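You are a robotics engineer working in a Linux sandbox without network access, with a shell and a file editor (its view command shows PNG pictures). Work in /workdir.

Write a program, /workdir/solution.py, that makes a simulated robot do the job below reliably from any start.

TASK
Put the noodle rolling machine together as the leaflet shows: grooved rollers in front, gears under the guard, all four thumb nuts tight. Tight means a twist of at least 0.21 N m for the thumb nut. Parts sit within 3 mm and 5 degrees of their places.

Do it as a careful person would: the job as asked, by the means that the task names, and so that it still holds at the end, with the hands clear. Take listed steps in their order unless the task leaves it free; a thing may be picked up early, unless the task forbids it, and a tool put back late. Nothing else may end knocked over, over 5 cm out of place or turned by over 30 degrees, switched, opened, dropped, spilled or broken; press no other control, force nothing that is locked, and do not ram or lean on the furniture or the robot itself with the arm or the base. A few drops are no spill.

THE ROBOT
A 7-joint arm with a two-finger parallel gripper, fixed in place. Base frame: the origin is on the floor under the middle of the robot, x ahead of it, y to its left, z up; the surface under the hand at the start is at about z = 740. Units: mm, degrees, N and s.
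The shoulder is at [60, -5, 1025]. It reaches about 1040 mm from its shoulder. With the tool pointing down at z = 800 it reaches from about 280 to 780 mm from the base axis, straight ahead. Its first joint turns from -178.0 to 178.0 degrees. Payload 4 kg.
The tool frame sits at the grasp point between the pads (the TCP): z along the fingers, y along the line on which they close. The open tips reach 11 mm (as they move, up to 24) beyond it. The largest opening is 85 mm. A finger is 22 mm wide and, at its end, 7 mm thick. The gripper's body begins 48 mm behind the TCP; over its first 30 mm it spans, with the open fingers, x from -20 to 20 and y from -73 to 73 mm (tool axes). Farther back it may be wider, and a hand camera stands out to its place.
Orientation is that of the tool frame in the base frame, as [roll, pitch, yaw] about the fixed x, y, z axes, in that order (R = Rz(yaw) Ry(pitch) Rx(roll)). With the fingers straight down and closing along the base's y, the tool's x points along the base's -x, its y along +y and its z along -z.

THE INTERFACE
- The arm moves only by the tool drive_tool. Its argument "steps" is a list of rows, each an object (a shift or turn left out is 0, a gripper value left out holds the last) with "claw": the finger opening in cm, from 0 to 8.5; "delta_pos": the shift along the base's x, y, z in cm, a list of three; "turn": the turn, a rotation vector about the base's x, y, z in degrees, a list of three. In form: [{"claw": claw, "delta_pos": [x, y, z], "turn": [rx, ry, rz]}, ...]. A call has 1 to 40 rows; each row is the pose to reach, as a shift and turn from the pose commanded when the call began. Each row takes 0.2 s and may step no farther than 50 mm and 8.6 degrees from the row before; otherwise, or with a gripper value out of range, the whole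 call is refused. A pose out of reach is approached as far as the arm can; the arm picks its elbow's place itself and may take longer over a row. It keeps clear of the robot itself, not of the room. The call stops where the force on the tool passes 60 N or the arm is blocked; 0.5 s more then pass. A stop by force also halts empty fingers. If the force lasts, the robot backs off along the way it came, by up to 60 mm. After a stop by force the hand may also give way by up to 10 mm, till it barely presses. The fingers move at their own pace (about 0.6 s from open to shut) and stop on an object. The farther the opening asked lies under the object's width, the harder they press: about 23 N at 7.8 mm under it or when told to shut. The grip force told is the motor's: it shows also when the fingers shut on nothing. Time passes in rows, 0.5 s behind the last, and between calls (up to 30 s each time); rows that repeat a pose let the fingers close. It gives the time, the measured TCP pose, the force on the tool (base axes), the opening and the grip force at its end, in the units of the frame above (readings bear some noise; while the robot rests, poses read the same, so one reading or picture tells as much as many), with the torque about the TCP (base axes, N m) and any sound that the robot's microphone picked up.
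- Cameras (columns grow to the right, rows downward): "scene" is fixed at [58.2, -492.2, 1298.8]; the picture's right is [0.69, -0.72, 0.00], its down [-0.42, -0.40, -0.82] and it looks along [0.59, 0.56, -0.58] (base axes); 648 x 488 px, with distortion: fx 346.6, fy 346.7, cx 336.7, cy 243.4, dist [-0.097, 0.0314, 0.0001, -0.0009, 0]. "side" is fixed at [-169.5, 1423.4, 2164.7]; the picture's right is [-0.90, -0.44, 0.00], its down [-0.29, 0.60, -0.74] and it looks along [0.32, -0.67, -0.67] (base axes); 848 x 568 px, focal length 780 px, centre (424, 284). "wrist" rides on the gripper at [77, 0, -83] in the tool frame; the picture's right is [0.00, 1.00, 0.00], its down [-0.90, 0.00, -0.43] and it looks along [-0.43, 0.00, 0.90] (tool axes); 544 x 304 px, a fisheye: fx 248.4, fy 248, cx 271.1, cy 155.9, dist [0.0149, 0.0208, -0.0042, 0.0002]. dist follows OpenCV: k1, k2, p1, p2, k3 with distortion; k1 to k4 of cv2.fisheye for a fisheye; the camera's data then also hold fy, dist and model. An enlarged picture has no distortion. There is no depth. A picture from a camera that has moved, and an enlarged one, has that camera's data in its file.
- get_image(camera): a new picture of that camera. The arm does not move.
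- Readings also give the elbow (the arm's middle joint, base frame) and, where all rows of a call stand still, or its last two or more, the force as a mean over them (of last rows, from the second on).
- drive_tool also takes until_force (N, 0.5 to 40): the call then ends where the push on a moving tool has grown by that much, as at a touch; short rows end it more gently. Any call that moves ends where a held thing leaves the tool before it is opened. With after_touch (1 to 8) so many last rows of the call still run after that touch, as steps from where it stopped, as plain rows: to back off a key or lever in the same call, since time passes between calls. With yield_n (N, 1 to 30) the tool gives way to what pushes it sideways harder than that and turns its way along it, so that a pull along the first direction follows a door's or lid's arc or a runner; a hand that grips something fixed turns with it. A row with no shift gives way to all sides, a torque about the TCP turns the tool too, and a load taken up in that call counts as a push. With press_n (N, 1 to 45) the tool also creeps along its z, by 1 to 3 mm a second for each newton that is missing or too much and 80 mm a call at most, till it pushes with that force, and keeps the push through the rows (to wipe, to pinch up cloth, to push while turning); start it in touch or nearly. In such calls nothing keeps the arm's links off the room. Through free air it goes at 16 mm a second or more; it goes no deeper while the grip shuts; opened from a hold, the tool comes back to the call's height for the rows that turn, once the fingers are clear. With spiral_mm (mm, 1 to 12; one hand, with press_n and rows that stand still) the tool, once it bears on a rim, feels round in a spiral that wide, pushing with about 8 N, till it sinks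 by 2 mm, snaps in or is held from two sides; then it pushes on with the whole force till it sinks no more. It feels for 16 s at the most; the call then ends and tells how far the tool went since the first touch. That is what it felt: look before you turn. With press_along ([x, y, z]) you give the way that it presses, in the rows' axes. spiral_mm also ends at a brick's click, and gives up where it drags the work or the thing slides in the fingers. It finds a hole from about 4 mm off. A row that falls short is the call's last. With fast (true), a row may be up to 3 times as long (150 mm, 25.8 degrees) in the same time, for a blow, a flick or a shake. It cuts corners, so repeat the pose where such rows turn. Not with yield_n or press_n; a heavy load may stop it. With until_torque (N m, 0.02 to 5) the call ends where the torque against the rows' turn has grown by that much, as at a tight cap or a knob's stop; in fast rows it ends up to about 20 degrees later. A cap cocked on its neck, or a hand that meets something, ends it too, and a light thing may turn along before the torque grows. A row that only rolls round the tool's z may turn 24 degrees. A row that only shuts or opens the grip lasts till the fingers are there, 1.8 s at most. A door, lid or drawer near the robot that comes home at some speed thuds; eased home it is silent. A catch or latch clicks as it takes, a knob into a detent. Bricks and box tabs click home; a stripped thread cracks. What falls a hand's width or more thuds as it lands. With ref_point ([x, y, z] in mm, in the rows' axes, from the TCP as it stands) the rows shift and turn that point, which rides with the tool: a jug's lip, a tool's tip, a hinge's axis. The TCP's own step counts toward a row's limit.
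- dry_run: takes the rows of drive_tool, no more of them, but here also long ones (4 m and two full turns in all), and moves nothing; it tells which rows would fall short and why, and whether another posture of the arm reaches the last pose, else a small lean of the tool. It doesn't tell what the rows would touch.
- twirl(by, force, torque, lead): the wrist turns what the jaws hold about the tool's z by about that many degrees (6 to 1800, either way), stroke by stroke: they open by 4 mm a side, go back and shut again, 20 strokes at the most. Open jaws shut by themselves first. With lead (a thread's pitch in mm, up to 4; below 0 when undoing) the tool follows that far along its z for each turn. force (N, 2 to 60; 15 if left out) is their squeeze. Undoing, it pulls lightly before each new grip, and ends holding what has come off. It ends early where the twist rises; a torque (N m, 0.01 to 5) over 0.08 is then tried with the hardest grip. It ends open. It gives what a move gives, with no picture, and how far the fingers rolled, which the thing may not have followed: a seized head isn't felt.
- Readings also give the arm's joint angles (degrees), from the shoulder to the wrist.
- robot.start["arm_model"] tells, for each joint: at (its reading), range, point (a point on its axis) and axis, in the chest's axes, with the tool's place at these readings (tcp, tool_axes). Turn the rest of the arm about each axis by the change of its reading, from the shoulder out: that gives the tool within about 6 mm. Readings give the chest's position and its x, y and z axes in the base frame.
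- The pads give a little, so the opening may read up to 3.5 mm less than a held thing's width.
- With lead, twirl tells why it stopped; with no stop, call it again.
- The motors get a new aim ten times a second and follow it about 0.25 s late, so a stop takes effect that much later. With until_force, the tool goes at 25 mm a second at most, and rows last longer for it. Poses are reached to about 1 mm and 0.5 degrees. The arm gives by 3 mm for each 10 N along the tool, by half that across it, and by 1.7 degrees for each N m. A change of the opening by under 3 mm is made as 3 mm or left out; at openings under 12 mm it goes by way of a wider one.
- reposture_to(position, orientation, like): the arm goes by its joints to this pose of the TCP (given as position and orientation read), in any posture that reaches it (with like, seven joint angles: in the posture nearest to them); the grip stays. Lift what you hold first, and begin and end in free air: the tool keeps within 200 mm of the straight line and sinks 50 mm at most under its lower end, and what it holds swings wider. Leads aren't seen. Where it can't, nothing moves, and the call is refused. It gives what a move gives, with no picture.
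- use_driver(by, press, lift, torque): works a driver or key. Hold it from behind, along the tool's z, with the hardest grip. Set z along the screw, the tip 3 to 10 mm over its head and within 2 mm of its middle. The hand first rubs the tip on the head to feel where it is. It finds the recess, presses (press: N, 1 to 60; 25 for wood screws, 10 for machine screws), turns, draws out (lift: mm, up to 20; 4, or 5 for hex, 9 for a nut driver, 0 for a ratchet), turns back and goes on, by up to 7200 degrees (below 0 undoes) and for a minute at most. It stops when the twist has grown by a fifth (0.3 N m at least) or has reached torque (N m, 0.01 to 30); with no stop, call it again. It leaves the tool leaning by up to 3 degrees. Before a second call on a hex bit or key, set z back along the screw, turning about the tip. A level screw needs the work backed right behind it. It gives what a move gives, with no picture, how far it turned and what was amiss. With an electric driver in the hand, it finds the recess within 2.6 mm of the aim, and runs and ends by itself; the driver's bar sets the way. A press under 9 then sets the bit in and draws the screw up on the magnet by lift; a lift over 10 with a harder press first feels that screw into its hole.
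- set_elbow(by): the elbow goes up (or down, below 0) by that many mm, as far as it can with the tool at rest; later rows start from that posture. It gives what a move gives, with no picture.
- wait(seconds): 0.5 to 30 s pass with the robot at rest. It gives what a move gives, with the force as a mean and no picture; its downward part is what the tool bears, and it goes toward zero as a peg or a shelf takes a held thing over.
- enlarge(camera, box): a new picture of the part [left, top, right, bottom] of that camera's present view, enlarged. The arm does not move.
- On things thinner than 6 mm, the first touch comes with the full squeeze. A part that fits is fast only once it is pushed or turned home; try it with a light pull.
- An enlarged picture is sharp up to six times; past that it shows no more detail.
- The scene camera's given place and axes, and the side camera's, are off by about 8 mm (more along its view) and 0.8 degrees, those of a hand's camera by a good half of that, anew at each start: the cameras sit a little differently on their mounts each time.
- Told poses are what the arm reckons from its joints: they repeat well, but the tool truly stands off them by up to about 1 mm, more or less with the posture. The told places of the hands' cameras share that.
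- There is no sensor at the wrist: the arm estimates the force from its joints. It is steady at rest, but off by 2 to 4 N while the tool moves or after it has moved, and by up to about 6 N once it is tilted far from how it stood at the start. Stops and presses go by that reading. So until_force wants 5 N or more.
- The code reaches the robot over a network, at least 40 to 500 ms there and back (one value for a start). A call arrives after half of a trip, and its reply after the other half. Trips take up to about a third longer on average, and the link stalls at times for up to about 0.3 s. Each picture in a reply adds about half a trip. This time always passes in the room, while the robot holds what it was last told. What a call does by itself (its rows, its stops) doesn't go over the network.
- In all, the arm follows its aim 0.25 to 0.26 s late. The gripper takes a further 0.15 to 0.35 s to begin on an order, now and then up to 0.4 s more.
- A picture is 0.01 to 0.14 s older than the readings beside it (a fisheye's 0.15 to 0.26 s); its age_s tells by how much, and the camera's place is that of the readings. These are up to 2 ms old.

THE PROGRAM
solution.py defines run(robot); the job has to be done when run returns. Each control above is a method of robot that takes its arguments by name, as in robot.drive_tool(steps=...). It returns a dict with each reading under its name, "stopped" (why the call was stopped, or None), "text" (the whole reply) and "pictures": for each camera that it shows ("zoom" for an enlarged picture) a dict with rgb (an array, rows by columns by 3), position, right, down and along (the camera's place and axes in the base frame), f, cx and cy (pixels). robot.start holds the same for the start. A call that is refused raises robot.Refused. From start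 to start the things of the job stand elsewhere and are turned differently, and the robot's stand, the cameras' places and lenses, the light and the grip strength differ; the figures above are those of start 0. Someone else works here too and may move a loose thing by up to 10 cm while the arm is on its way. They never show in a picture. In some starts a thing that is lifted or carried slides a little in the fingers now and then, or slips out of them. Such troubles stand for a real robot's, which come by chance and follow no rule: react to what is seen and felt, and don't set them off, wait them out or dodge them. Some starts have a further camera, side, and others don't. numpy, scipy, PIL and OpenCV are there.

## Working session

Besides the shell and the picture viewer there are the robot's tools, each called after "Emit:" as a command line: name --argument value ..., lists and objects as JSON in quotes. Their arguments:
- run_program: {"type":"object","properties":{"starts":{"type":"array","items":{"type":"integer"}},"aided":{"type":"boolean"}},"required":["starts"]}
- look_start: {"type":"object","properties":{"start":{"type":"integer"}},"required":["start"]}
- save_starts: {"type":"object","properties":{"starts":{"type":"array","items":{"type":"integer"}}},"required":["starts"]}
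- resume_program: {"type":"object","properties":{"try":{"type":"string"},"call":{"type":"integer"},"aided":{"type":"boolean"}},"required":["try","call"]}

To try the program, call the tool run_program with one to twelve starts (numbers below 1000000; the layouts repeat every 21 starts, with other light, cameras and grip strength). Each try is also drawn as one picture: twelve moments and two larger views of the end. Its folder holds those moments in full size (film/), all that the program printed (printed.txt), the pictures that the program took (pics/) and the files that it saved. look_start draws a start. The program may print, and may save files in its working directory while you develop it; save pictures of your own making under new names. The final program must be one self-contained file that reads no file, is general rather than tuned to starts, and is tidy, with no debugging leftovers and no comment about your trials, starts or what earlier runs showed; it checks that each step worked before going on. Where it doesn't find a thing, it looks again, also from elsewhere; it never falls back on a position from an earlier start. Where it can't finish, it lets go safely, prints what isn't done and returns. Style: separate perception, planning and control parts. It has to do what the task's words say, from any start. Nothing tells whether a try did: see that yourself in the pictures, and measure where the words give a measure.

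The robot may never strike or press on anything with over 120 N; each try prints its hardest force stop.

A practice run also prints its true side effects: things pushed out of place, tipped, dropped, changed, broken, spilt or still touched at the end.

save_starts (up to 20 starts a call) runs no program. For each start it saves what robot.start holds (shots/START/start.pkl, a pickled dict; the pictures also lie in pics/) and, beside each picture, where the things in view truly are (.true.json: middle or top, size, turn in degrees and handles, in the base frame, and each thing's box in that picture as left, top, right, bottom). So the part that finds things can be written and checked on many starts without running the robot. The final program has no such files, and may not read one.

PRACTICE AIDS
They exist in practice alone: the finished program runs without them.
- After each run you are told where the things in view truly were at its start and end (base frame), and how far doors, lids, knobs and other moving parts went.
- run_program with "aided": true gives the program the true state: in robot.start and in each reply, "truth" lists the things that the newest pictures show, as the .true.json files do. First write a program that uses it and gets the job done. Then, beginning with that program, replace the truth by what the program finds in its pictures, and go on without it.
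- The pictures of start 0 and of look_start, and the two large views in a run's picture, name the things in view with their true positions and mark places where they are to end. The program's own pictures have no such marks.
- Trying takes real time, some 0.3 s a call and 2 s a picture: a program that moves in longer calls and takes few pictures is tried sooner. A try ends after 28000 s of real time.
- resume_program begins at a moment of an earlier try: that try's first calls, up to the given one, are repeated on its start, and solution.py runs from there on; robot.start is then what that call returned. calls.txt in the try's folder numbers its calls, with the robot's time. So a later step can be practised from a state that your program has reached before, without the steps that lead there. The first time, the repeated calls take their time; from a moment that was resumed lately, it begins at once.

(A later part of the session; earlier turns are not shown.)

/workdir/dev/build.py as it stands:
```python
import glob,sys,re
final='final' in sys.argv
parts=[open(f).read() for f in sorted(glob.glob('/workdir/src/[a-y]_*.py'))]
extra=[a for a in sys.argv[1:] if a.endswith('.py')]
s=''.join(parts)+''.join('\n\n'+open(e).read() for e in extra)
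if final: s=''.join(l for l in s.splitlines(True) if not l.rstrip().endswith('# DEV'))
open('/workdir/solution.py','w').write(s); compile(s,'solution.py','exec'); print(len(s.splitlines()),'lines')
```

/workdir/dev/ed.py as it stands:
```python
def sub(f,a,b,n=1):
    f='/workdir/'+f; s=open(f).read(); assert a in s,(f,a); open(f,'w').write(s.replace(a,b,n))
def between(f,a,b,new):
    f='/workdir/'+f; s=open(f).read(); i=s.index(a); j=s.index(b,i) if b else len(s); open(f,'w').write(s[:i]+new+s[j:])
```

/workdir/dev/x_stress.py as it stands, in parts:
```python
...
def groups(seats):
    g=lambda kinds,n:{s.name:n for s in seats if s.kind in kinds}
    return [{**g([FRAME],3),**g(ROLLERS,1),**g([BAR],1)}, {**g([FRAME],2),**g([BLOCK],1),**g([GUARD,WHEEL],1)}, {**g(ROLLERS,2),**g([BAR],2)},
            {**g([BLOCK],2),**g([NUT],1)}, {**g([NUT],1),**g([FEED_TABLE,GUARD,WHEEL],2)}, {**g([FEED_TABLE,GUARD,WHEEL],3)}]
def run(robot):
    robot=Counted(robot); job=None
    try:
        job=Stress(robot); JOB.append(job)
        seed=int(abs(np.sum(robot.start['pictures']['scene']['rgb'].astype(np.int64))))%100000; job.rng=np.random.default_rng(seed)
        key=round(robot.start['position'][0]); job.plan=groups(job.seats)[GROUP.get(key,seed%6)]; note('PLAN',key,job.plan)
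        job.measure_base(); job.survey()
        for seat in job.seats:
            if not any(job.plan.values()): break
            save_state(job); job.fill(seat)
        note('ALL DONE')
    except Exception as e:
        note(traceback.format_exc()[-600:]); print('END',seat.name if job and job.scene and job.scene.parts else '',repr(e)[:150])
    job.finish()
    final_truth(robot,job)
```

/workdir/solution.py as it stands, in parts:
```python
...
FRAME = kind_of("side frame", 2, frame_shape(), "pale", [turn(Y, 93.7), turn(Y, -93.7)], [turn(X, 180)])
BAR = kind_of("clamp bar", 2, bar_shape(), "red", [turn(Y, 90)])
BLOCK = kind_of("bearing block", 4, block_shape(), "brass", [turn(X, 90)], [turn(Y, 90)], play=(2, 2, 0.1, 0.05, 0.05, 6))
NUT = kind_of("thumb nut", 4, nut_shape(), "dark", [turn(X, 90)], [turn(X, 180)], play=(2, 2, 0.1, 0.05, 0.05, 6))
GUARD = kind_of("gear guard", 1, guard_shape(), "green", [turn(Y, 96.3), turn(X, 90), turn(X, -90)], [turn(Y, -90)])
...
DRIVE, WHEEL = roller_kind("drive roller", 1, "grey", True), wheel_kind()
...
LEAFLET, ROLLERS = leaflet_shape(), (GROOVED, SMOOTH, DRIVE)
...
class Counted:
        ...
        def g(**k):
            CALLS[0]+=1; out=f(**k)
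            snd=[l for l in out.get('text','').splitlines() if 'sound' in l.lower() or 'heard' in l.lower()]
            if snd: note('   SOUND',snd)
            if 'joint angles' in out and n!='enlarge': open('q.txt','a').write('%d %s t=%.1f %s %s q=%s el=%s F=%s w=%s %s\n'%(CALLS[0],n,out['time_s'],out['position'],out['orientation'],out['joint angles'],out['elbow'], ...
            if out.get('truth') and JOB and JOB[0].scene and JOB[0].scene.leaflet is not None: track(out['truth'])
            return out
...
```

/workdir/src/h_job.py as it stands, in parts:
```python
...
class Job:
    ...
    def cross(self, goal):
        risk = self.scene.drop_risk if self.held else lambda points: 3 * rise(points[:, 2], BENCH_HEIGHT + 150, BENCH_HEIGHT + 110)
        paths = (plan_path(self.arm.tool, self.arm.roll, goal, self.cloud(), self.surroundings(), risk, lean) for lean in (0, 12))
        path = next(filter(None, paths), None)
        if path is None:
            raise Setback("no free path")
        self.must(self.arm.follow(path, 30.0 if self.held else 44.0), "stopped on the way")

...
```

```bash
cd /workdir; sed -n 1,300p src/h_job.py
```

```text
# ======================================================================================
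# Control: the job
# ======================================================================================

CALIBRATION_VIEWS = [(135, 45, 330), (100, 10, 260), (60, 45, 380), (20, 20, 300), (-20, 0, 380), (-60, 40, 280),
                     (-100, 15, 400), (-135, 45, 320)]
SURVEY_POINTS = [(-110, -450), (230, -450), (230, -150), (-110, -150), (-110, 150), (230, 150), (230, 450), (-110, 450)]
STROKE = 7.5 * 360 / KNURL_RIDGES  # ends between two ridges, so a nut that turned along looks different
MOVES_PER_SEAT = 16


class Job:
    """Looks, picks and places until the machine is together."""

    def __init__(self, robot):
        self.arm = Arm(robot)
        self.camera = HandCamera(self.arm)
        self.scene, self.seats = None, seats_of_leaflet()
        self.held, self.hold = None, None

    # ---- moving through free air ----

    def cloud(self):
        points = hand_cloud(self.arm.opening)
        return np.vstack([points, apply(self.hold, self.held.part.kind.shape.sketch)]) if self.held else points

    def surroundings(self):
        return self.scene.surroundings(*([self.held.part] if self.held else []))

    def check_grip(self):
        if self.held and (self.arm.opening < max(self.held.grasp.width - 6, 0.3) or self.arm.lost_hold):
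            self.lose_part("slipped out of the fingers")

    def lose_part(self, how):
        part, self.held = self.held.part, None
        self.scene.forget(part, apply(self.arm.tool @ self.hold, part.kind.shape.middle))
        raise Setback(f"the {part.kind.name} {how}")

    def must(self, arrived, what):
        self.check_grip()
        if not arrived:
            raise Setback(what)

    def cross(self, goal):
        risk = self.scene.drop_risk if self.held else lambda points: 3 * rise(points[:, 2], BENCH_HEIGHT + 150, BENCH_HEIGHT + 110)
        paths = (plan_path(self.arm.tool, self.arm.roll, goal, self.cloud(), self.surroundings(), risk, lean) for lean in (0, 12))
        path = next(filter(None, paths), None)
        if path is None:
            raise Setback("no free path")
        self.must(self.arm.follow(path, 30.0 if self.held else 44.0), "stopped on the way")

    def go_home(self):
        self.cross(home_pose(self.arm.tool))
        if self.arm.drift > 15 and not self.arm.reposture():
            self.cross(home_pose(self.arm.tool, lean=65))  # the wrist can turn over only where it is nearly straight
            self.arm.reposture()
            self.cross(home_pose(self.arm.tool))

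    def travel(self, goal):
        """Goes to a pose in free air, and raises the elbow, which drifts aside on the way."""
        try:
            self.cross(goal)
        except Setback:
            if self.arm.reply["stopped"] or self.arm.lost_hold:
                raise
            self.go_home()
            self.cross(goal)
        if self.arm.drift > 15:
            self.arm.raise_elbow()
        if self.arm.drift > 60:
            self.go_home()
            self.cross(goal)

    def withdraw(self, direction, least=0.0):
        goal = way_out(self.arm.tool, direction, self.cloud(), self.surroundings(), least)
        self.must(self.arm.drive(paced(straight(self.arm.tool, goal), 20.0) + [goal]), "stopped while withdrawing")

    # ---- looking ----

    def view_from(self, point, radius, options):
        tool = best_viewpoint(self.camera.mount, point, options, self.cloud(), self.surroundings())
        if tool is None:
            return []
        self.travel(tool)
        return [self.camera.picture(point, radius)]

    def view_from_above(self, point, radius, distance, side=0, slant=0):
        side += bearing(point - SHOULDER)
        return self.view_from(point, radius, [
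            (abs(tilted - slant) / 10 + abs(turned) / 40 + more / 50, distance + more, side + turned, tilted, 18)
            for tilted in range(-45, 41, 5) for turned in both_ways(30, 60) for more in (0, 100)])

    def far_views(self):
        """Views from the cameras in the room, and then from the hand's, high over several sides."""
        yield from (fixed_view(picture) for name, picture in self.arm.robot.start["pictures"].items() if name != "wrist")
        for side in both_ways(45):
            stances = stances_through([stance_of(self.arm.tool, self.arm.roll), np.r_[480 * heading(side) + 110 * Z, 0, 0, 0]])
            self.arm.follow([self.arm.tool] + [pose_of(stance) for stance in stances])
            yield self.camera.picture(apply(self.arm.tool, 400 * Z), 450)

    def measure_base(self):
        for machine in map(find_base, self.far_views()):
            if machine is not None and self.calibrate_on(machine):
                return
        raise Impasse("the base is nowhere to be seen")

    def calibrate_on(self, machine):
        """Measures the base and the hand camera's place together, from close views; tells whether these show the base."""
        self.scene, middle, views = Scene(machine), apply(machine, (0, -10, 40)), []
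        self.go_home()
        for side, slant, distance in CALIBRATION_VIEWS:
            side += bearing(middle - SHOULDER)
            views += self.view_from(middle, 165, [
                (less / 20 + more / 60 + abs(turned) / 20, distance + more, side + turned, slant - less, 25)
                for less in (0, 10, 20, 30) for more in (0, 50, 100) for turned in both_ways(15)])
        self.camera.gain = bench_gain(views, self.scene.machine)
        for view in views:
            view.gain = self.camera.gain
        for spread in (10, 4):
            found = calibrate(views, self.scene.machine, spread)
            if found is None:
                return False
            self.scene.machine, correction = found
            self.camera.mount = self.camera.mount @ correction
            for view in views:
                view.pose = view.pose @ correction
        return True

    def survey(self, side=0, fallen=False):
        """Looks over the whole bench, and gives the parts that are newly found."""
        views = []
        for x, y in SURVEY_POINTS:
            views += self.view_from_above(apply(self.scene.bench, (x, y, 0)), 275, 540, side)
        if self.scene.leaflet is None:
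            self.scene.chart(views)
        self.scene.prune(views)
        found = self.scene.find_flat(views, (self.scene.bench, *self.scene.limits), fallen, 0.35 if fallen else 0.45)
        dump('survey', views, self.scene.bodies())  # DEV
        note('survey: missing', [(k.name, self.scene.missing(k)) for k in PARTS if self.scene.missing(k)])  # DEV
        return found

    def review(self, point):
        """Looks round a point of the bench from two sides."""
        area = self.scene.area_round(point, 170)
        views = [view for side in (-60, 60) for view in self.view_from_above(place_of(area[0]), 200, 380, side, 15)]
        self.scene.prune(views)
        dump('review', views, self.scene.bodies())  # DEV
        self.examine(self.scene.find_flat(views, area, fallen=True, least=0.55))
        self.examine(self.scene.find_perched(views, area))
        note('  review', point, 'missing', [(k.name, self.scene.missing(k)) for k in PARTS if self.scene.missing(k)])  # DEV

    def examine(self, parts):
        """Looks closely, from all sides, at those of some newly found parts that aren't beyond doubt."""
        for part in parts:
            if part.perched or part.merit < 0.82:
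                radius = part.kind.shape.radius
                views = [view for side, slant in ((-85, 25), (0, 10), (85, 25), (0, -25))
                         for view in self.view_from_above(part.middle, radius + 30, 170 + 1.5 * radius, side, slant)]
                dump('examine', views, self.scene.bodies())  # DEV
                if views:
                    self.scene.reconsider(part, views)

    def look_for(self, kind):
        """Searches for a part round the place where one was lost, and everywhere if there is no other."""
        point = self.scene.last_seen.get(kind)
        if point is not None:
            for side in range(0, 360, 90):
                if not self.scene.loose(kind):
                    self.review(point + 200 * heading(side))
        for side, fallen in ((0, False), (60, True)):
            if not self.scene.loose(kind):
                self.examine(self.survey(side, fallen))
        if not self.scene.loose(kind):
            raise Impasse(f"a {kind.name} is nowhere to be seen")

    def observe(self, part):
        """Measures a loose part anew from where the hand is."""
        kind, others = part.kind, self.scene.bodies(part)
        view = self.camera.picture(part.middle, kind.shape.radius + 12)
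        if view.shows(skin_in_sight(kind.shape, part.pose, view.eye, 40)[0], others).mean() < 0.3:
            return
        turns = twins(kind.shape)[:2 if kind is GUARD and kind.rank(part.pose) == 0 else 1]
        guesses = [dataclasses.replace(part, pose=part.pose @ spin) for spin in turns]
        merit, seen = max(((refit(guess, [view], others), guess) for guess in guesses), key=lambda item: item[0])
        note('  see', part.kind.name, '%.2f' % merit, untwist(inverse(part.pose) @ seen.pose))  # DEV
        dump('see', [view], [seen.body], others)  # DEV
        if merit < 0.5:
            self.scene.misses.append(part.pose)
            self.scene.forget(part, part.middle)
            raise Setback(f"the {kind.name} isn't where it was")
        if kind is NUT:
            seen.pose = seen.pose @ turn(Z, -untwist(inverse(part.pose) @ seen.pose)[5])
        turned, part.pose = gap(part.pose, seen.pose)[1], seen.pose
        if turned > 15:
            raise Setback(f"the {kind.name} lies otherwise than it seemed")

    def measure_hold(self):
        """Measures how the held part sits in the fingers, where it may have slid."""
        shape, tool = self.held.part.kind.shape, self.arm.tool
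        view = self.camera.picture(apply(tool @ self.hold, shape.middle), shape.radius + 10)
        pose, merit = fit_in_hand(self.held.part.kind, tool @ self.hold, view, tool)
        note('  hold %.2f' % merit, untwist(inverse(tool) @ pose @ inverse(self.hold)), 'width', self.arm.opening, 'F', self.arm.force)  # DEV
        dump('hold', [view], [(shape, pose)])  # DEV
        self.check_grip()
        if merit > 0.5:
            self.hold = inverse(tool) @ pose
            slid, turned = gap(self.held.grasp.tool, inverse(self.hold))
            if slid > 20 or turned > 15:
                self.give_up_move()
                raise Setback(f"the {self.held.part.kind.name} has slid far in the fingers")
        return merit > 0.5

    def give_up_move(self):
        """Makes the move under way one that only lays the held part down."""
        self.held = Planner(self.scene, self.held.part).lay_down(Grasp(inverse(self.hold), self.held.grasp.width, 0.0))

    def machine_near(self, seat):
        """The machine's frame as the hand camera shows it round a seat."""
        scene, target = self.scene, place_of(self.scene.machine @ seat.pose)
        hidden_by = [(self.held.part.kind.shape, self.arm.tool @ self.hold)]
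        hidden_by += [part.body for part in scene.loose() if part is not self.held.part]
        if seat.guide is None:
            view = self.camera.picture((target + place_of(scene.machine)) / 2 + 20 * Z, 150)
            machine = scene.local_correction(view, target, hidden_by) @ scene.machine
            dump('machine', [view], [(s, machine @ inverse(scene.machine) @ p) for s, p in scene.assembly()])  # DEV
        else:
            guide = seat.guide.part
            view = self.camera.picture(target + 15 * Z, 70)
            pivot = shift(*target) @ turn(Z, bearing(scene.machine[:3, 0]))
            spread = (0.7, 2.0 if guide.kind is DRIVE else 0.7, 0.3, 0.03, 0.03, 0.2)
            pose = fine_fit([guide.body], [view], pivot, spread, hidden_by + scene.assembly(guide),
                            reaches=(8, 6, 4, 3, 2.5)) @ guide.pose
            dump('machine', [view], [(guide.kind.shape, pose)])  # DEV
            machine = pose @ inverse(seat.guide.nominal(scene.machine, pose))
        note('  machine', untwist(inverse(scene.machine @ shift(*place_of(seat.pose))) @ machine @ shift(*place_of(seat.pose))))  # DEV
        return machine

    def seen_seated(self, seat, without=None, least=0.45, sides=(None, -60, 60)):
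        """The pose of the part in a seat, as seen from the first side that shows it (None: from here); None if none does."""
        shape, others = seat.kind.shape, self.scene.bodies(without)
        middle = apply(self.scene.machine @ seat.pose, shape.middle)
        for side in sides:
            views = ([self.camera.picture(middle, shape.radius + 25)] if side is None else
                     self.view_from_above(middle, shape.radius + 25, 150 + 1.5 * shape.radius, side, 25))
            pose, merit = fit_in_seat(seat, self.scene.machine, views, others) if views else (None, 0)
            if merit > least:
                return pose
        return None

    # ---- handling ----

    def pick(self, move):
        arm, part, grasp = self.arm, move.part, move.grasp
        arm.set_opening(move.opening)
        tool = grasp.on(part.pose)
        self.travel(way_out(tool, -tool[:3, 2], self.cloud(), self.surroundings(), 80))
        self.observe(part)
        tool = grasp.on(part.pose)
        reached = arm.line(tool @ shift(z=-45), 20.0)
        if reached and move.opening < grasp.width + 7:
            arm.aim(tool @ shift(z=-12), tip_reach(move.opening) * Z)
        reached = reached and (arm.slide(place_of(tool) - place_of(arm.tool), 5.0, until_force=8) or gap(arm.tool, tool)[0] < 3)
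        note('  at grasp', untwist(inverse(tool) @ arm.tool), arm.reply['stopped'])  # DEV
        if reached:
            arm.set_opening(0)
            note('  closed', arm.opening, arm.reply['gripper_force'], untwist(inverse(tool) @ arm.tool), arm.force)  # DEV
        excess, askew = arm.opening - grasp.width, 0.6 * abs(grasp.skew)
        if not reached or not -min(5, grasp.width - 0.3) < excess < 2 + askew:
            arm.set_opening(move.opening)
            self.withdraw(-tool[:3, 2], 80)
            self.scene.forget(part, part.middle)
            raise Setback(f"the grasp on the {part.kind.name} failed")
        if grasp.skew:
            jammed = dataclasses.replace(grasp, skew=grasp.skew * rise(excess, 0, askew))
            part.pose = tool @ inverse(jammed.on(part.pose)) @ part.pose
        miss = place_of(inverse(arm.tool) @ tool) * [1, 0, 1]
        self.held, self.hold = move, shift(*miss) @ inverse(tool) @ part.pose
        self.withdraw(way_up(part, tool, arm.opening, self.scene.obstacles(part)), 20)

    def release(self, opening):
        self.held.part.pose, self.held = self.arm.tool @ self.hold, None
        self.arm.set_opening(opening)

    def push_along(self, way, goal, beyond, speed, force):
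        """Slides along a way to so far beyond a pose, or till it is blocked; gives what is left to that pose."""
        def left():
            return (place_of(goal) - place_of(self.arm.tool)) @ way

        if left() + beyond > 0.3:
            self.arm.slide((left() + beyond) * way, speed, until_force=force)
        note('    push left %.1f' % left(), 'off', (inverse(goal) @ self.arm.tool)[:3, 3], 'F', self.arm.force, self.arm.reply['stopped'])  # DEV
        self.check_grip()
        return left()

    def set_down(self, goal):
        arm = self.arm
        self.travel(way_out(goal @ inverse(self.hold), Z, self.cloud(), self.surroundings(), 30))
        self.measure_hold()
```

```bash
cd /workdir; sed -n 300,580p src/h_job.py
```

```text
        self.measure_hold()
        tool = goal @ inverse(self.hold)
        if arm.line(moved(tool, 10 * Z), 15.0, until_force=8):
            self.push_along(-Z, tool, 3.0, 1.5, 6)
        self.check_grip()
        part = self.held.part
        part.perched &= goal is part.pose
        self.release(arm.opening + self.held.margin)
        part.pose = goal if part.perched else settled(part.kind, goal, self.scene.bench)
        self.withdraw(-arm.tool[:3, 2], 80)
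        self.observe(part)

    def enter(self, move):
        """Brings the held part into its seat as far as the hand takes it; gives the tool's pose for that."""
        arm, seat = self.arm, move.seat
        way = self.scene.machine[:3, :3] @ seat.way
        before = moved(move.goal @ inverse(self.hold), -(seat.travel + 10) * way)
        self.travel(way_out(before, Z, self.cloud(), self.surroundings()))
        self.must(self.measure_hold(), f"the {seat.name} isn't seen well in the fingers")
        goal = self.machine_near(seat) @ inverse(self.scene.machine) @ move.goal
        tool = goal @ inverse(self.hold)
        if abs(way[2]) < 0.5:
            self.must(arm.line(moved(tool, -(seat.travel + 10) * way), 15.0), "stopped before the seat")
        arm.aim(moved(tool, -(seat.travel + 3) * way), place_of(self.hold))
        note('  aimed', untwist(inverse(moved(goal, -(seat.travel + 3) * way)) @ arm.tool @ self.hold))  # DEV
        axis = self.scene.machine[:3, 1]
        for nudge in ((0, 0, 8), (0, 1.2, 8), (1.2, 0.5, 8), (-1.2, 0.5, 8)):
            if seat.kind is GUARD:  # its foot is too far from the fingers to be felt in
                arm.aim(moved(tool, self.scene.machine[:3, :3] @ nudge), place_of(self.hold))
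            left = self.push_along(way, tool, seat.press, 1.5, 7)
            if left < (7 if seat.kind in ROLLERS else 2.5):
                return tool
            if seat.kind is not GUARD:
                arm.feel_in(way)
                note('    felt', [l for l in arm.reply['text'].splitlines() if 'went' in l or 'stopped' in l])  # DEV
            if seat.kind in ROLLERS:  # the slots don't hold it along its axis
                arm.slide((place_of(tool) - place_of(arm.tool)) @ axis * axis, 1.5, until_force=7)
        arm.slide((place_of(tool) - place_of(arm.tool)) @ way * way - (seat.travel + 10) * way, 6.0)
        self.must(False, f"the {seat.name} doesn't go in")

    def tighten(self, nut):
        """Screws a thumb nut down to a pose, until the hardest grip slips on it three times without turning it."""
        arm, angles, lead = self.arm, [], STROKE / 360 * THREAD_PITCH
        start = pose_of(np.r_[place_of(nut) + (4.5 + tip_reach(29)) * Z - SHOULDER, 0, 0, STROKE / 2])
        if lean_of(arm.tool) > 3 or gap(arm.tool, start)[0] > 25:
            self.withdraw(-arm.tool[:3, 2], 40)
            arm.set_opening(40)
            self.travel(moved(start, 40 * Z))
        else:
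            arm.spin(stance_of(arm.tool, arm.roll)[5] - STROKE / 2, 40)
        for stroke in range(24):
            if stroke == 0 or max(gap(arm.tool, start)) > 1.2:
                arm.line(start, 12.0)
            turned = arm.spin(STROKE, 0, lead)
            note('    stroke', stroke, apply(inverse(self.scene.machine), place_of(arm.tool)), 'w', arm.opening, 'F', arm.force, arm.reply['torque'], arm.reply['stopped'], arm.reply['joint angles'])  # DEV
            if not turned or abs(arm.opening - 28.5) > 3:
                arm.set_opening(40)
                return False
            arm.spin(-STROKE, 40, -lead)
            if stroke >= 10:
                angles.append(knurl_angle(self.camera.picture(apply(nut, NUT.shape.middle), 22), nut))
                note('    knurl %.1f' % angles[-1])  # DEV
            if len(angles) >= 4 and np.abs(wrap(np.diff(angles[-4:]) * KNURL_RIDGES)).max() < 4 * KNURL_RIDGES:
                return True
        return False

    def come_down(self, place, closing, opening):
        """Lowers the upright tool to a place, its fingers closing along a line; gives that pose."""
        tool = min((frame(place, np.cross(s * closing, -Z), s * closing, -Z) for s in SIGNS), key=lambda pose: Posture(pose).strain())
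        self.arm.set_opening(opening)
        self.travel(way_out(tool, Z, hand_cloud(opening), self.surroundings(), 40))
        self.arm.aim(moved(tool, 10 * Z), np.zeros(3))
        self.arm.slide(-10 * Z, 3.0, until_force=8)
        return tool

    def slide_home(self, part, goal):
        """Pinches the wheel or a roller at its very top, where the fingers clear the machine, and slides it along its axis."""
        arm, axis = self.arm, self.scene.machine[:3, 1]
        closing, width, height = (axis, 16, 36.5) if part.kind is WHEEL else (np.cross(axis, Z), 32, -2)
        rest = (place_of(goal) - place_of(part.pose)) @ axis
        tool = self.come_down(place_of(part.pose) + (height + tip_reach(width)) * Z, closing, width + 9)
        arm.set_opening(0)
        note('  home', arm.opening, rest, untwist(inverse(tool) @ arm.tool), arm.force)  # DEV
        for _ in range(2):
            self.push_along(np.sign(rest) * axis, moved(tool, rest * axis), 0.3, 1.5, 7)
        arm.set_opening(width + 5)
        self.withdraw(Z, 60)

    def square_table(self, goal):
        """Pushes on the feed table's rear edge with both fingers, which turns it square on its post."""
        back, left = self.scene.machine[:3, :2].T
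        tool = self.come_down(place_of(goal) + (26 + 11 + 10) * back + (41 + tip_reach(76)) * Z, left, 76)
        self.push_along(-back, moved(tool, -10 * back), 0.8, 1.5, 6)
        self.arm.slide(8 * back, 4.0)
        self.withdraw(Z, 80)

    def ease_upright(self, goal):
        """Lets the guard, which leans on the inner finger, down along that finger's tip; falling upright, it would skid."""
        arm = self.arm
        inner = -np.sign(arm.tool[:3, 1] @ goal[:3, 0])
        tip = np.array([0, inner * arm.opening / 2, tip_reach(arm.opening)])
        tool = turn(goal[:3, 1], 16) @ arm.tool
        end = apply(goal, (-15.5, apply(inverse(goal) @ arm.tool, tip)[1], 90))
        arm.line(moved(tool, end - apply(tool, tip)), 3.0, until_force=6)
        note('  eased', apply(inverse(goal) @ arm.tool, tip), arm.force, arm.reply['stopped'])  # DEV
        arm.slide(12 * Z, 2.0)

    def install(self, move):
        arm, seat, part, machine = self.arm, move.seat, move.part, self.scene.machine
        tool = self.enter(move)
        if seat.kind is GUARD:
            tool = moved(tool, -3.3 * machine[:3, 1])  # snug against the rail
            arm.aim(tool, place_of(self.hold))
            self.push_along(-Z, tool, 2.7, 1.0, 5)
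        self.release(move.grasp.width + {FEED_TABLE: 5, GUARD: 6}.get(seat.kind, 8))
        nominal = self.place_in(seat, part)
        if seat.kind is NUT:
            return self.fasten(seat, part)
        if seat.kind is GUARD:
            self.ease_upright(nominal)
        if seat.kind is WHEEL:
            self.withdraw(-arm.tool[:3, 2], 30)
            self.slide_home(part, nominal)
            part.pose = nominal
        else:
            part.pose = nominal
            self.withdraw(-arm.tool[:3, 2], 60)
        self.confirm(seat, part)

    def fasten(self, seat, nut):
        """Makes tight a nut that sits on its stud."""
        nut.pose = shift(*nut.pose[:2, 3], (self.scene.machine @ seat.pose)[2, 3])
        tight = any(self.tighten(nut.pose) for _ in range(2))
        self.withdraw(Z, 60)
        if not tight:
            self.scene.forget(nut, nut.middle)
            raise Setback(f"the {seat.name} doesn't get tight")
        self.confirm(seat, nut)

    def place_in(self, seat, part):
        """Where a part that sits in a seat belongs."""
        return self.scene.machine @ seat.nominal(self.scene.machine, part.pose)

    def sits_right(self, seat, part):
        distance, angle = gap(self.place_in(seat, part), part.pose)
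        return distance < 3 and (angle < 5 or seat.kind is NUT)

    def adjust(self, seat, part):
        """Sets right a seated part that is out along its axis or turned on its post; tells whether it was."""
        place = self.place_in(seat, part)
        if seat.kind in (WHEEL, *ROLLERS) and abs((inverse(place) @ part.pose)[0, 3]) > 1.3:
            self.slide_home(part, place)
        elif seat.kind is FEED_TABLE and gap(place, part.pose)[1] > 2:
            self.square_table(place)
        else:
            return False
        return True

    def confirm(self, seat, part):
        """Checks that a part is in its seat, and adjusts it there."""
        for tries_left in (2, 1, 0):
            pose = self.seen_seated(seat, part)
            if pose is None:
                self.scene.forget(part, part.middle)
                raise Setback(f"the {seat.name} isn't seen in its place")
            part.pose = pose
            if not (tries_left and self.adjust(seat, part)):
                break
        if not self.sits_right(seat, part):
            raise Setback(f"the {seat.name} is out of its place")
        seat.part, part.fitted = part, True

    # ---- the job as a whole ----

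    def recover(self, seat):
        """Looks for what was lost: in the seat, if it was lost over that, and round about."""
        scene = self.scene
        while scene.unreviewed and any(map(scene.missing, PARTS)):
            point = scene.unreviewed.pop()
            over_seat = np.linalg.norm((point - place_of(scene.machine @ seat.pose))[:2]) < 40
            pose = self.seen_seated(seat, least=0.7) if over_seat and scene.missing(seat.kind) and seat.kind is not NUT else None
            if pose is not None:
                scene.parts.append(Thing(seat.kind, pose))
                return self.confirm(seat, scene.parts[-1])
            self.review(point)
        scene.unreviewed = []
        for nut in scene.loose(NUT) if seat.kind is NUT else []:
            offset = inverse(scene.machine @ seat.pose) @ nut.pose
            if np.linalg.norm(offset[:2, 3]) < 4 and offset[2, 3] < 9.5 and offset[2, 2] > 0.9:
                return self.fasten(seat, nut)

    def advance(self, seat):
        """Carries out one move toward filling a seat."""
        if self.held is None:
            self.recover(seat)
            if seat.part is not None:
                return
            self.look_for(seat.kind)
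            move = plan_rescue(self.scene, self.seats) or plan_move(self.scene, seat, self.seats)
            if move is None:
                raise Impasse(f"no way is found to fetch the {seat.name}")
            note(seat.name, '<-', move.part.kind.name, move.part.middle, 'seat' if move.seat else 'bench', 'w', move.grasp.width, move.opening, 'lean %.0f' % lean_of(move.part.pose @ move.grasp.tool), 'skew', move.grasp.skew, 't', self.arm.reply['time_s'])  # DEV
            self.pick(move)
        if self.held.attempts >= 2:
            self.give_up_move()
        self.held.attempts += 1
        if self.held.seat:
            self.install(self.held)
        else:
            self.set_down(self.held.goal)

    def fill(self, seat):
        for _ in range(MOVES_PER_SEAT):
            try:
                self.advance(seat)
            except Setback as setback:
                print(f"Trying again: {setback}.")
                note('SETBACK', setback)  # DEV
                self.get_clear()
            if seat.part is not None:
                return
        raise Impasse(f"the {seat.name} couldn't be fitted")

    def check_shaft(self):
        """Looks again at the drive roller and the wheel, which may push each other along, until both are in place."""
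        seats = [seat for seat in self.seats if seat.kind in (DRIVE, WHEEL)]
        for tries_left in (3, 2, 1, 0):
            adjusted = False
            for seat in seats:
                pose = self.seen_seated(seat, seat.part, sides=(0, -60, 60))
                if pose is not None:
                    seat.part.pose = pose
                    adjusted |= bool(tries_left) and self.adjust(seat, seat.part)
            if not adjusted:
                return

    def get_clear(self):
        """Takes the hand out of a tight place."""
        with contextlib.suppress(Setback):
            self.withdraw(Z if self.held else -self.arm.tool[:3, 2], 20)

    def lower_and_let_go(self):
        """Lowers the held part where it is, and opens the fingers only once it rests on something."""
        arm = self.arm
        for _ in range(4):
            arm.slide((BENCH_HEIGHT - arm.tool[2, 3]) * Z, 5.0, until_force=6)
            body = self.held.part.kind.shape, arm.tool @ self.hold
            if clearance(*body, self.scene.obstacles(self.held.part), 10) < 10:
                return self.release(arm.opening + self.held.margin)

    def finish(self):
        """Puts back what the hand still holds, and takes the hand away."""
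        with contextlib.suppress(Setback, self.arm.robot.Refused):
            if self.held:
                self.give_up_move()
                self.set_down(self.held.goal)
        with contextlib.suppress(Setback, self.arm.robot.Refused):
            if self.held:
                self.lower_and_let_go()
            if self.scene and not self.held:
                self.get_clear()
                self.cross(home_pose(self.arm.tool))
        if self.held:
            print(f"The {self.held.part.kind.name} is still in the hand; it would fall from here.")


def run(robot):
    job = Job(robot)
    try:
        job.measure_base()
        job.survey()
        for seat in job.seats:
            job.fill(seat)
        job.check_shaft()
    except (Impasse, Setback, robot.Refused) as reason:
        print(f"Stopped: {reason}.")
    job.finish()
    left = [seat.name for seat in job.seats if seat.part is None or not job.sits_right(seat, seat.part)]
    print("Not in place: " + ", ".join(left) + "." if left else "The machine is together.")
```

```bash
cd /workdir; cat src/g_arm.py; cat dev/b.sh dev/x_run.py; ls dev | tr '\n' ' '
```

```text
# ======================================================================================
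# Control: the arm and its cameras
# ======================================================================================

class Setback(Exception):
    """A step didn't go as planned; the job looks again and tries anew."""


class Impasse(Exception):
    """The job can't go on."""


def straight(start, goal, step=10.0):
    """Poses on the straight way between two poses."""
    rotation = untwist(goal @ inverse(start))[3:]
    count = int(max(gap(start, goal)[0], 3 * np.linalg.norm(rotation)) / step) + 2
    return [between_poses(start, goal, part) for part in np.linspace(0, 1, count)]


def between_poses(a, b, part):
    pose = turn(untwist(b @ inverse(a))[3:], part) @ a
    pose[:3, 3] = a[:3, 3] + part * (b[:3, 3] - a[:3, 3])
    return pose


def paced(poses, speed):
    """One pose for each row along a path, starting and ending gently; the speed is in mm a row."""
    steps = [max(distance / speed, angle / min(8.0, speed / 2)) for distance, angle in map(gap, poses, poses[1:])]
    run = np.r_[0.0, np.cumsum(steps)]
    ramp = max(1.0, speed / 12)
    for count in itertools.count(1):
        shares = np.minimum(1.0, np.minimum(np.arange(1, count + 1), np.arange(count, 0, -1)) / ramp)
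        if shares.sum() >= run[-1]:
            break
    places = np.interp(np.cumsum(shares) * run[-1] / shares.sum(), run + 1e-9 * np.arange(len(run)), np.arange(len(run)))
    legs = np.minimum(places.astype(int), len(poses) - 2)
    return [between_poses(poses[leg], poses[leg + 1], place - leg) for leg, place in zip(legs, places)]


class Arm:
    """Moves the tool to poses in the base frame."""

    def __init__(self, robot):
        self.robot, self.reply = robot, robot.start

    @property
    def tool(self):
        pose = shift(*self.reply["position"])
        pose[:3, :3] = Rotation.from_euler("xyz", self.reply["orientation"], degrees=True).as_matrix()
        return pose

    @property
    def opening(self):
        return float(np.clip(self.reply["gripper_width"], 0, 85))

    @property
    def roll(self):
        return self.reply["joint angles"][6]

    @property
    def drift(self):
        """How far the joints are from the posture with the elbow up."""
        return np.abs(self.reply["joint angles"] - Posture(self.tool).joints).max()

    @property
    def force(self):
        return np.array(self.reply["force"])

    @property
    def lost_hold(self):
        return "left the tool" in (self.reply["stopped"] or "")

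    def drive(self, poses, opening=None, **options):
        """Runs one row for each pose; tells whether all were run."""
        before = self.tool
        for first in range(0, len(poses), 40):
            rows = [{"delta_pos": list((place_of(pose) - place_of(before)) / 10),
                     "turn": list(np.round(untwist(pose @ inverse(before))[3:], 4))} for pose in poses[first:first + 40]]
            if opening is not None:
                rows[0]["claw"] = float(np.clip(opening, 0, 85)) / 10
            self.reply = self.robot.drive_tool(steps=rows, **options)
            if self.reply["stopped"]:
                return False
            before = poses[first + len(rows) - 1]
        return True

    def follow(self, path, speed=44.0, **options):
        return self.drive(paced(path, speed) + [path[-1]] * 2, **options) and max(gap(self.tool, path[-1])) < 4

    def line(self, goal, speed=30.0, **options):
        return self.follow(straight(self.tool, goal), speed, **options)

    def slide(self, by, speed, **options):
        """Shifts the tool without turning it."""
        count, tool = int(np.ceil(np.linalg.norm(by) / speed)), self.tool
        return self.drive([moved(tool, by * min(1.0, row / max(count, 1))) for row in range(1, count + 2)], **options)

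    def aim(self, goal, point):
        """Goes to a pose nearby, and corrects until a point that rides with the tool is where that pose puts it."""
        if not self.line(goal, 12.0, until_force=8):
            return
        for _ in range(2):
            if gap(self.tool, goal)[1] > 0.27:
                self.line(goal, 12.0)
        for _ in range(4):
            error = apply(goal, point) - apply(self.tool, point)
            if np.linalg.norm(error) > 0.42:
                self.slide(error, 2.0)

    def feel_in(self, way):
        """Feels round for the hole while pressing lightly along a way."""
        self.drive([self.tool] * 3, press_n=8, spiral_mm=3, press_along=list(way))

    def spin(self, angle, opening, sink=0.0):
        """Sets the fingers, and then turns the upright tool clockwise as it sinks."""
        tool = self.tool
        shares = np.r_[0, spanning(0, 1, 23.5 / max(abs(angle), 1)), 1]
        return self.drive([moved(turn(-Z, share * angle) @ moved(tool, -place_of(tool)), place_of(tool) - share * sink * Z)
                           for share in shares], opening)

    def set_opening(self, opening):
        self.drive([self.tool] * 3, opening)

    def raise_elbow(self):
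        self.reply = self.robot.set_elbow(by=150)

    def reposture(self):
        """Brings the joints into the posture with the elbow up; tells whether they can get there."""
        try:
            self.reply = self.robot.reposture_to(position=self.reply["position"], orientation=self.reply["orientation"],
                                                 like=Posture(self.tool).joints.tolist())
        except self.robot.Refused:
            return False
        return True


class HandCamera:
    """Takes enlarged pictures with the camera on the wrist."""

    def __init__(self, arm):
        self.arm, self.lens = arm, arm.reply["pictures"]["wrist"]
        self.mount, self.gain = inverse(arm.tool) @ camera_pose(self.lens), 1.0

    def pixel(self, direction):
        matrix = np.array([[self.lens["f"], 0, self.lens["cx"]], [0, self.lens["fy"], self.lens["cy"]], [0, 0, 1]])
        flat = np.array([[direction[:2] / max(direction[2], 1e-3)]])
        return cv2.fisheye.distortPoints(flat, matrix, np.array(self.lens["dist"], float))[0, 0]

    def picture(self, point, radius):
        """A view of what lies within a radius of a point."""
        tool = self.arm.tool
        direction = apply(inverse(tool @ self.mount), point)
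        half = max(self.lens["f"] * np.arctan2(radius, np.linalg.norm(direction)), 24)
        size = np.array(self.lens["rgb"].shape[1::-1])
        middle = np.clip(self.pixel(direction), 20, size - 20)
        box = np.r_[np.maximum(middle - half, 0), np.minimum(middle + half, size)]
        zoom = self.arm.robot.enlarge(camera="wrist", box=[int(edge) for edge in box])["pictures"]["zoom"]
        return View(zoom["rgb"], zoom["f"], (zoom["cx"], zoom["cy"]), tool @ self.mount,
                    [(hand_shape(round(self.arm.opening)), tool)], self.gain)
#!/bin/bash
# b.sh [runfile] [state]
cd /workdir; echo "RESUME=$([ -n "$2" ] && echo "'/workdir/runs/$2'" || echo None)" > dev/x_cfg.py; python dev/build.py dev/x_dev.py dev/x_cfg.py dev/${1:-x_run.py}
def run(robot):
    robot=Counted(robot); job=None
    try:
        if RESUME: job=load_state(robot,RESUME); JOB.append(job)
        else:
            job=Job(robot); JOB.append(job); job.measure_base(); job.survey()
        for seat in job.seats:
            if seat.part is None:
                save_state(job); job.fill(seat)
        save_state(job); job.check_shaft(); note('ALL DONE', [s.name for s in job.seats if not job.sits_right(s,s.part)])
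    except Exception as e:
        note(traceback.format_exc()[-900:]); print('END',seat.name if job and job.scene and job.scene.parts else '',repr(e)[:150])
    job.finish()
    final_truth(robot,job)
b.sh ba.py base.py base_fit.pkl bases.pkl build.py chk.py e1.py e10.py e11.py e12.py e13.py e14.py e15.py e16.py e17.py e18.py e19.py e2.py e20.py e21.py e22.py e23.py e24.py e25.py e26.py e3.py e4.py e5.py e6.py e7.py e8.py e9.py ed.py final_037.py fit_base.py fit_parts.py found0.pkl found1.pkl found14.pkl found17.pkl found19.pkl found2.pkl found4.pkl found5.pkl found7.pkl found8.pkl lib.py lint.py log12.pkl mont.py o1.txt o2.txt offl.py p47.pkl rect.py scenes.py show.py show2.py sumlog.py t1.py t2.py t3.py t4.py t5.py t6.py t_15.py t_15b.py t_19.py t_36.py t_36b.py t_37.py t_38.py t_38b.py t_47.py t_47b.py t_47c.py t_all.py t_ax.py t_base.py t_c.py t_d.py t_det.py t_dims.py t_dr.py t_e.py t_ft.py t_ftall.py t_g.py t_g2.py t_h8.py t_knurl.py t_lay.py t_mem.py t_mount.py t_nut.py t_p8.py t_plan.py t_rev.py t_roll.py t_score.py t_slips.py t_sv.py tl.py x_cfg.py x_dev.py x_elbow.py x_exp.py x_noise.py x_run.py x_slot.py x_stress.py x_survey.py 
```

```bash
cd /workdir; grep -h DROP runs/046_start*/log.txt; cd dev; cat > e27.py <<'E'
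from ed import *
sub('src/h_job.py','''        try:
            self.cross(goal)
        except Setback:
            if self.arm.reply["stopped"] or self.arm.lost_hold:
                raise''','''        held = self.held
        try:
            self.cross(goal)
        except Setback:
            if self.arm.reply["stopped"] or self.held is not held:
                raise''')
E
python e27.py; cat x_dev.py | head -90
```

```text
[176] DROP bearing block frac 0.79 at [-32.53 -74.36 164.46]
[298] DROP thumb nut frac 0.70 at [ -84.07 -129.41  159.1 ]
[557] DROP feed table frac 0.50 at [  -4.9  -227.92  228.54]
[51] DROP side frame frac 0.94 at [  2.6   69.05 200.18]
[53] DROP side frame frac 0.72 at [-12.17 -40.5  200.37]
[51] DROP side frame frac 0.68 at [ 31.3  -67.41 200.14]
[64] DROP side frame frac 0.75 at [ 19.5  -13.58 200.04]
[100] DROP grooved roller frac 0.56 at [-64.13 162.4  189.98]
import pickle, os, traceback
np.set_printoptions(precision=2, suppress=True, linewidth=250)
COUNT=[0]; CALLS=[0]; LOG=[]
def note(*a):
    LOG.append(' '.join(str(x) for x in a)); open('log.txt','a').write('[%d] %s\n'%(CALLS[0],LOG[-1].replace('stopped in row','row').replace('the force on the tool changed by as much as was asked; the commanded pose now lies on the row\'s line, as far along as the tool got','force')))
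KINDS={k.name:k for k in PARTS+[RACK,STAND]}
SHAPES={id(k.shape):k.name for k in KINDS.values()}; SHAPES[id(BASE)]='base'; SHAPES[id(LEAFLET)]='leaflet'
def dump(tag,views,bodies,others=()):
    os.makedirs('d',exist_ok=True)
    for v in views:
        COUNT[0]+=1; name='d/%03d_%d_%s'%(COUNT[0],CALLS[0],tag)
        pk=lambda L:[(SHAPES.get(id(s)),p) for s,p in L if id(s) in SHAPES]
        pickle.dump(dict(png=cv2.imencode('.png',v.rgb)[1],f=v.focal,c=v.centre,pose=v.pose,gain=v.gain,tool=v.screens[0][1],opening=2*abs(v.screens[0][0].solids[2].middle[1])-7.3,bodies=pk(bodies),others=pk(others)),open(name+'.pkl','wb'))
JOB=[]; TR={}
def track(t):
    job=JOB[0]; M=job.scene.machine
    for k in (t['things'] if isinstance(t,dict) else t):
        if k['name'] not in KINDS: continue
        if job.scene.missing(KINDS[k['name']]) and not any(np.linalg.norm(p.middle-k['centre'])<8 for p in job.scene.parts) and (k['name'],tuple(k['centre'])) not in TR:
            TR[k['name'],tuple(k['centre'])]=1; note('  TRUE',k['name'],k['centre'],k.get('yaw'),'m',apply(inverse(M),k['centre']).round())
        c=apply(inverse(M),k['centre']); d,s=min(((c-apply(s.pose,s.kind.shape.middle),s) for s in job.seats if s.kind.name==k['name']),key=lambda x:np.linalg.norm(x[0]))
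        if np.linalg.norm(d)<9 and ('roller' in s.name or s.kind in (GUARD,WHEEL,FEED_TABLE)) and TR.get(s.name)!=k['centre']:
            TR[s.name]=k['centre']; open('track.txt','a').write('%d %s %s %s\n'%(CALLS[0],s.name,d.round(1),k.get('yaw')))
class Counted:
    def __init__(s,r): s.r=r; s.start=r.start; s.Refused=r.Refused
    def __getattr__(s,n):
        f=getattr(s.r,n)
        def g(**k):
            CALLS[0]+=1; out=f(**k)
            snd=[l for l in out.get('text','').splitlines() if 'sound' in l.lower() or 'heard' in l.lower()]
            if snd: note('   SOUND',snd)
            if 'joint angles' in out and n!='enlarge': open('q.txt','a').write('%d %s t=%.1f %s %s q=%s el=%s F=%s w=%s %s\n'%(CALLS[0],n,out['time_s'],out['position'],out['orientation'],out['joint angles'],out['elbow'],out['force'],out['gripper_width'],out['stopped'] or ''))
            if out.get('truth') and JOB and JOB[0].scene and JOB[0].scene.leaflet is not None: track(out['truth'])
            return out
        return g
def save_state(job):
    sc=job.scene; idx={id(p):i for i,p in enumerate(sc.parts)}
    os.makedirs('s',exist_ok=True)
    pickle.dump(dict(machine=sc.machine,limits=sc.limits,leaflet=sc.leaflet,parts=[(p.kind.name,p.pose,p.fitted) for p in sc.parts],perched=[p.perched for p in sc.parts],holders=[(p.kind.name,p.pose,False) for p in sc.holders],
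        seats=[idx.get(id(s.part)) for s in job.seats],mount=job.camera.mount,gain=job.camera.gain,lens={**job.camera.lens,'rgb':np.zeros(job.camera.lens['rgb'].shape[:2]+(0,))},last_seen={k.name:v for k,v in sc.last_seen.items()},reply={k:v for k,v in job.arm.reply.items() if k!='pictures'},calls=CALLS[0]),open('s/%d.pkl'%CALLS[0],'wb'))
def load_state(robot,path):
    d=pickle.load(open(path,'rb')); job=Job.__new__(Job); job.arm=Arm(robot); job.arm.reply=robot.start if 'joint angles' in robot.start else d['reply']
    cam=job.camera=HandCamera.__new__(HandCamera); cam.arm,cam.lens,cam.mount,cam.gain=job.arm,d['lens'],d['mount'],d['gain']
    sc=job.scene=Scene(d['machine']); sc.limits,sc.leaflet,sc.unseen=d['limits'],d['leaflet'],[]
    sc.parts=[Thing(KINDS[n],p,f) for n,p,f in d['parts']]; sc.holders=[Thing(KINDS[n],p) for n,p,f in d['holders']]
    for p,k in zip(sc.parts,d.get('perched',[])): p.perched=k
    sc.last_seen={KINDS[k]:v for k,v in d.get('last_seen',{}).items()}
    job.seats=seats_of_leaflet(); job.held=job.hold=None
    for s,i in zip(job.seats,d['seats']): s.part=None if i is None else sc.parts[i]
    CALLS[0]=d['calls']
    if os.path.exists(path[:-3]+'unrev'): sc.unreviewed=pickle.load(open(path[:-3]+'unrev','rb'))
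    return job
def final_truth(robot,job):
    T={}
    for cam in ('scene','wrist','side'):
        try: r=robot.get_image(camera=cam)
        except Exception: continue
        t=r.get('truth') or []
        for k in (t['things'] if isinstance(t,dict) else t): T[(k['name'],tuple(k['centre']))]=k
    if not T or not job.scene: return
    M=job.scene.machine; rows=[]
    for k in T.values():
        if k['name'] not in KINDS: continue
        c=apply(inverse(M),k['centre']); d,s=min(((c-apply(s.pose,s.kind.shape.middle),s) for s in job.seats if s.kind.name==k['name']),key=lambda x:np.linalg.norm(x[0])); rows.append((s.name,d,k['centre']))
    m=np.median([d for _,d,_ in rows],axis=0)
    note('TRUTH n=%d bias'%len(rows),m.round(1),[(n,(d-m).round(1).tolist() if np.linalg.norm(d)<20 else c) for n,d,c in rows if np.linalg.norm(d-m)>1.7])
```

View /workdir/runs/046_start4/film.png

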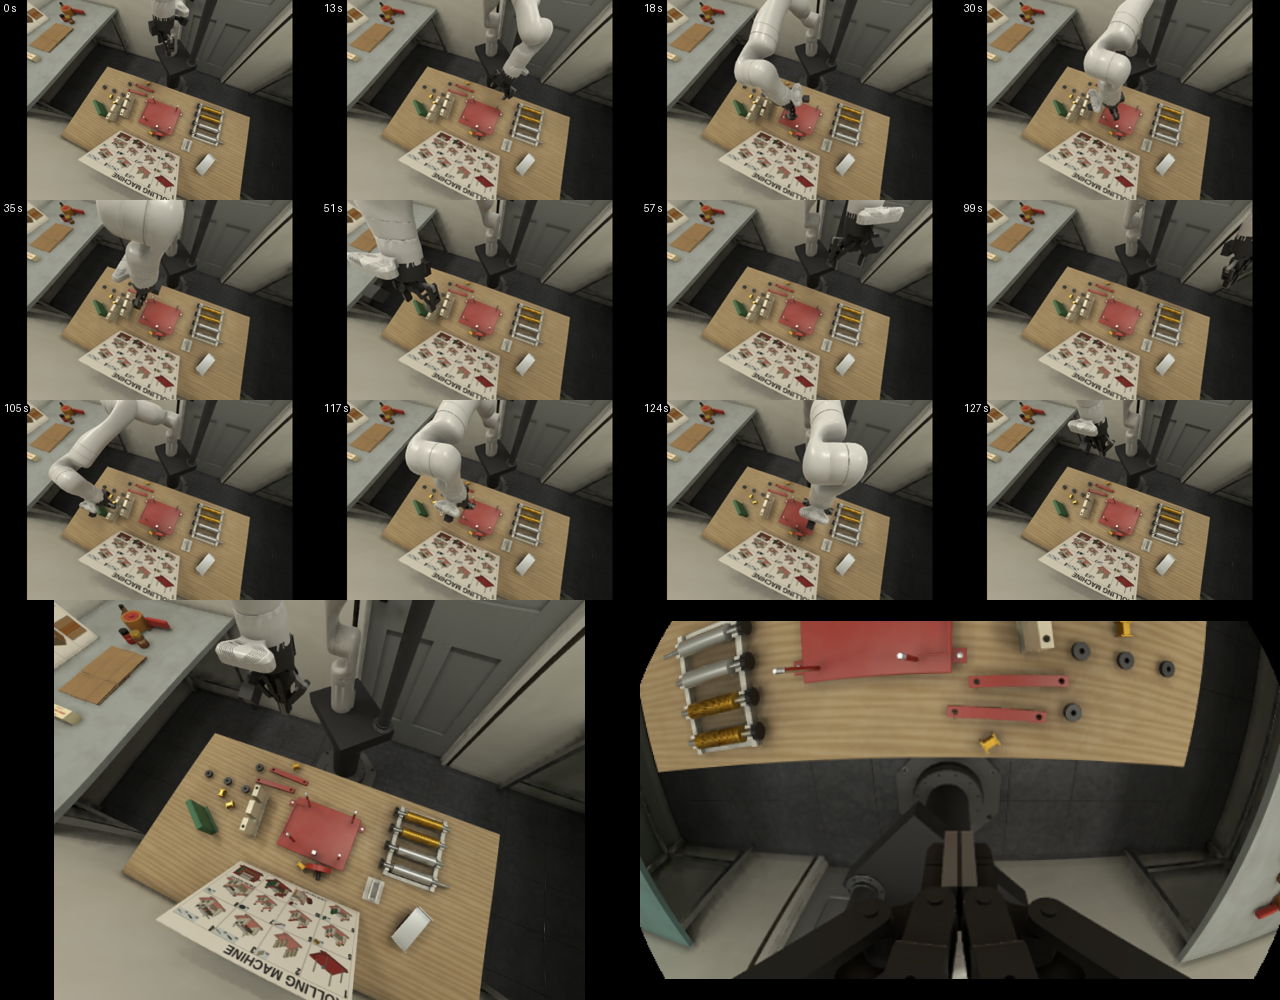

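```bash
cd /workdir/dev; python - <<'E'
from ed import *
sub('dev/x_stress.py','''{**g([FRAME],3),**g(ROLLERS,1),**g([BAR],1)}, {**g([FRAME],2),**g([BLOCK],1),**g([GUARD,WHEEL],1)}, {**g(ROLLERS,2),**g([BAR],2)},
            {**g([BLOCK],2),**g([NUT],1)},''','''{**g([FRAME],3)}, {**g([FRAME],2)}, {**g(ROLLERS,1)},
            {**g([BLOCK],1),**g([BAR],1)},''')
sub('dev/x_stress.py','GROUP.get(key,seed%6)','GROUP.get(key,seed%2)')
E
./b.sh x_stress.py; cd ..; python -c "import ast;ast.parse(open('solution.py').read())"; python - <<'E'
import pickle,glob
for s in range(0,21):
    try:
        d=pickle.load(open(f'/workdir/shots/{s}/start.pkl','rb')); print(s,round(d['position'][0]),end='; ')
    except Exception as e: print(s,'-',end='; ')
E
```

```text
2625 lines
0 479; 1 259; 2 465; 3 346; 4 242; 5 376; 6 108; 7 429; 8 414; 9 451; 10 291; 11 358; 12 420; 13 456; 14 371; 15 242; 16 330; 17 189; 18 429; 19 462; 20 -; 
```

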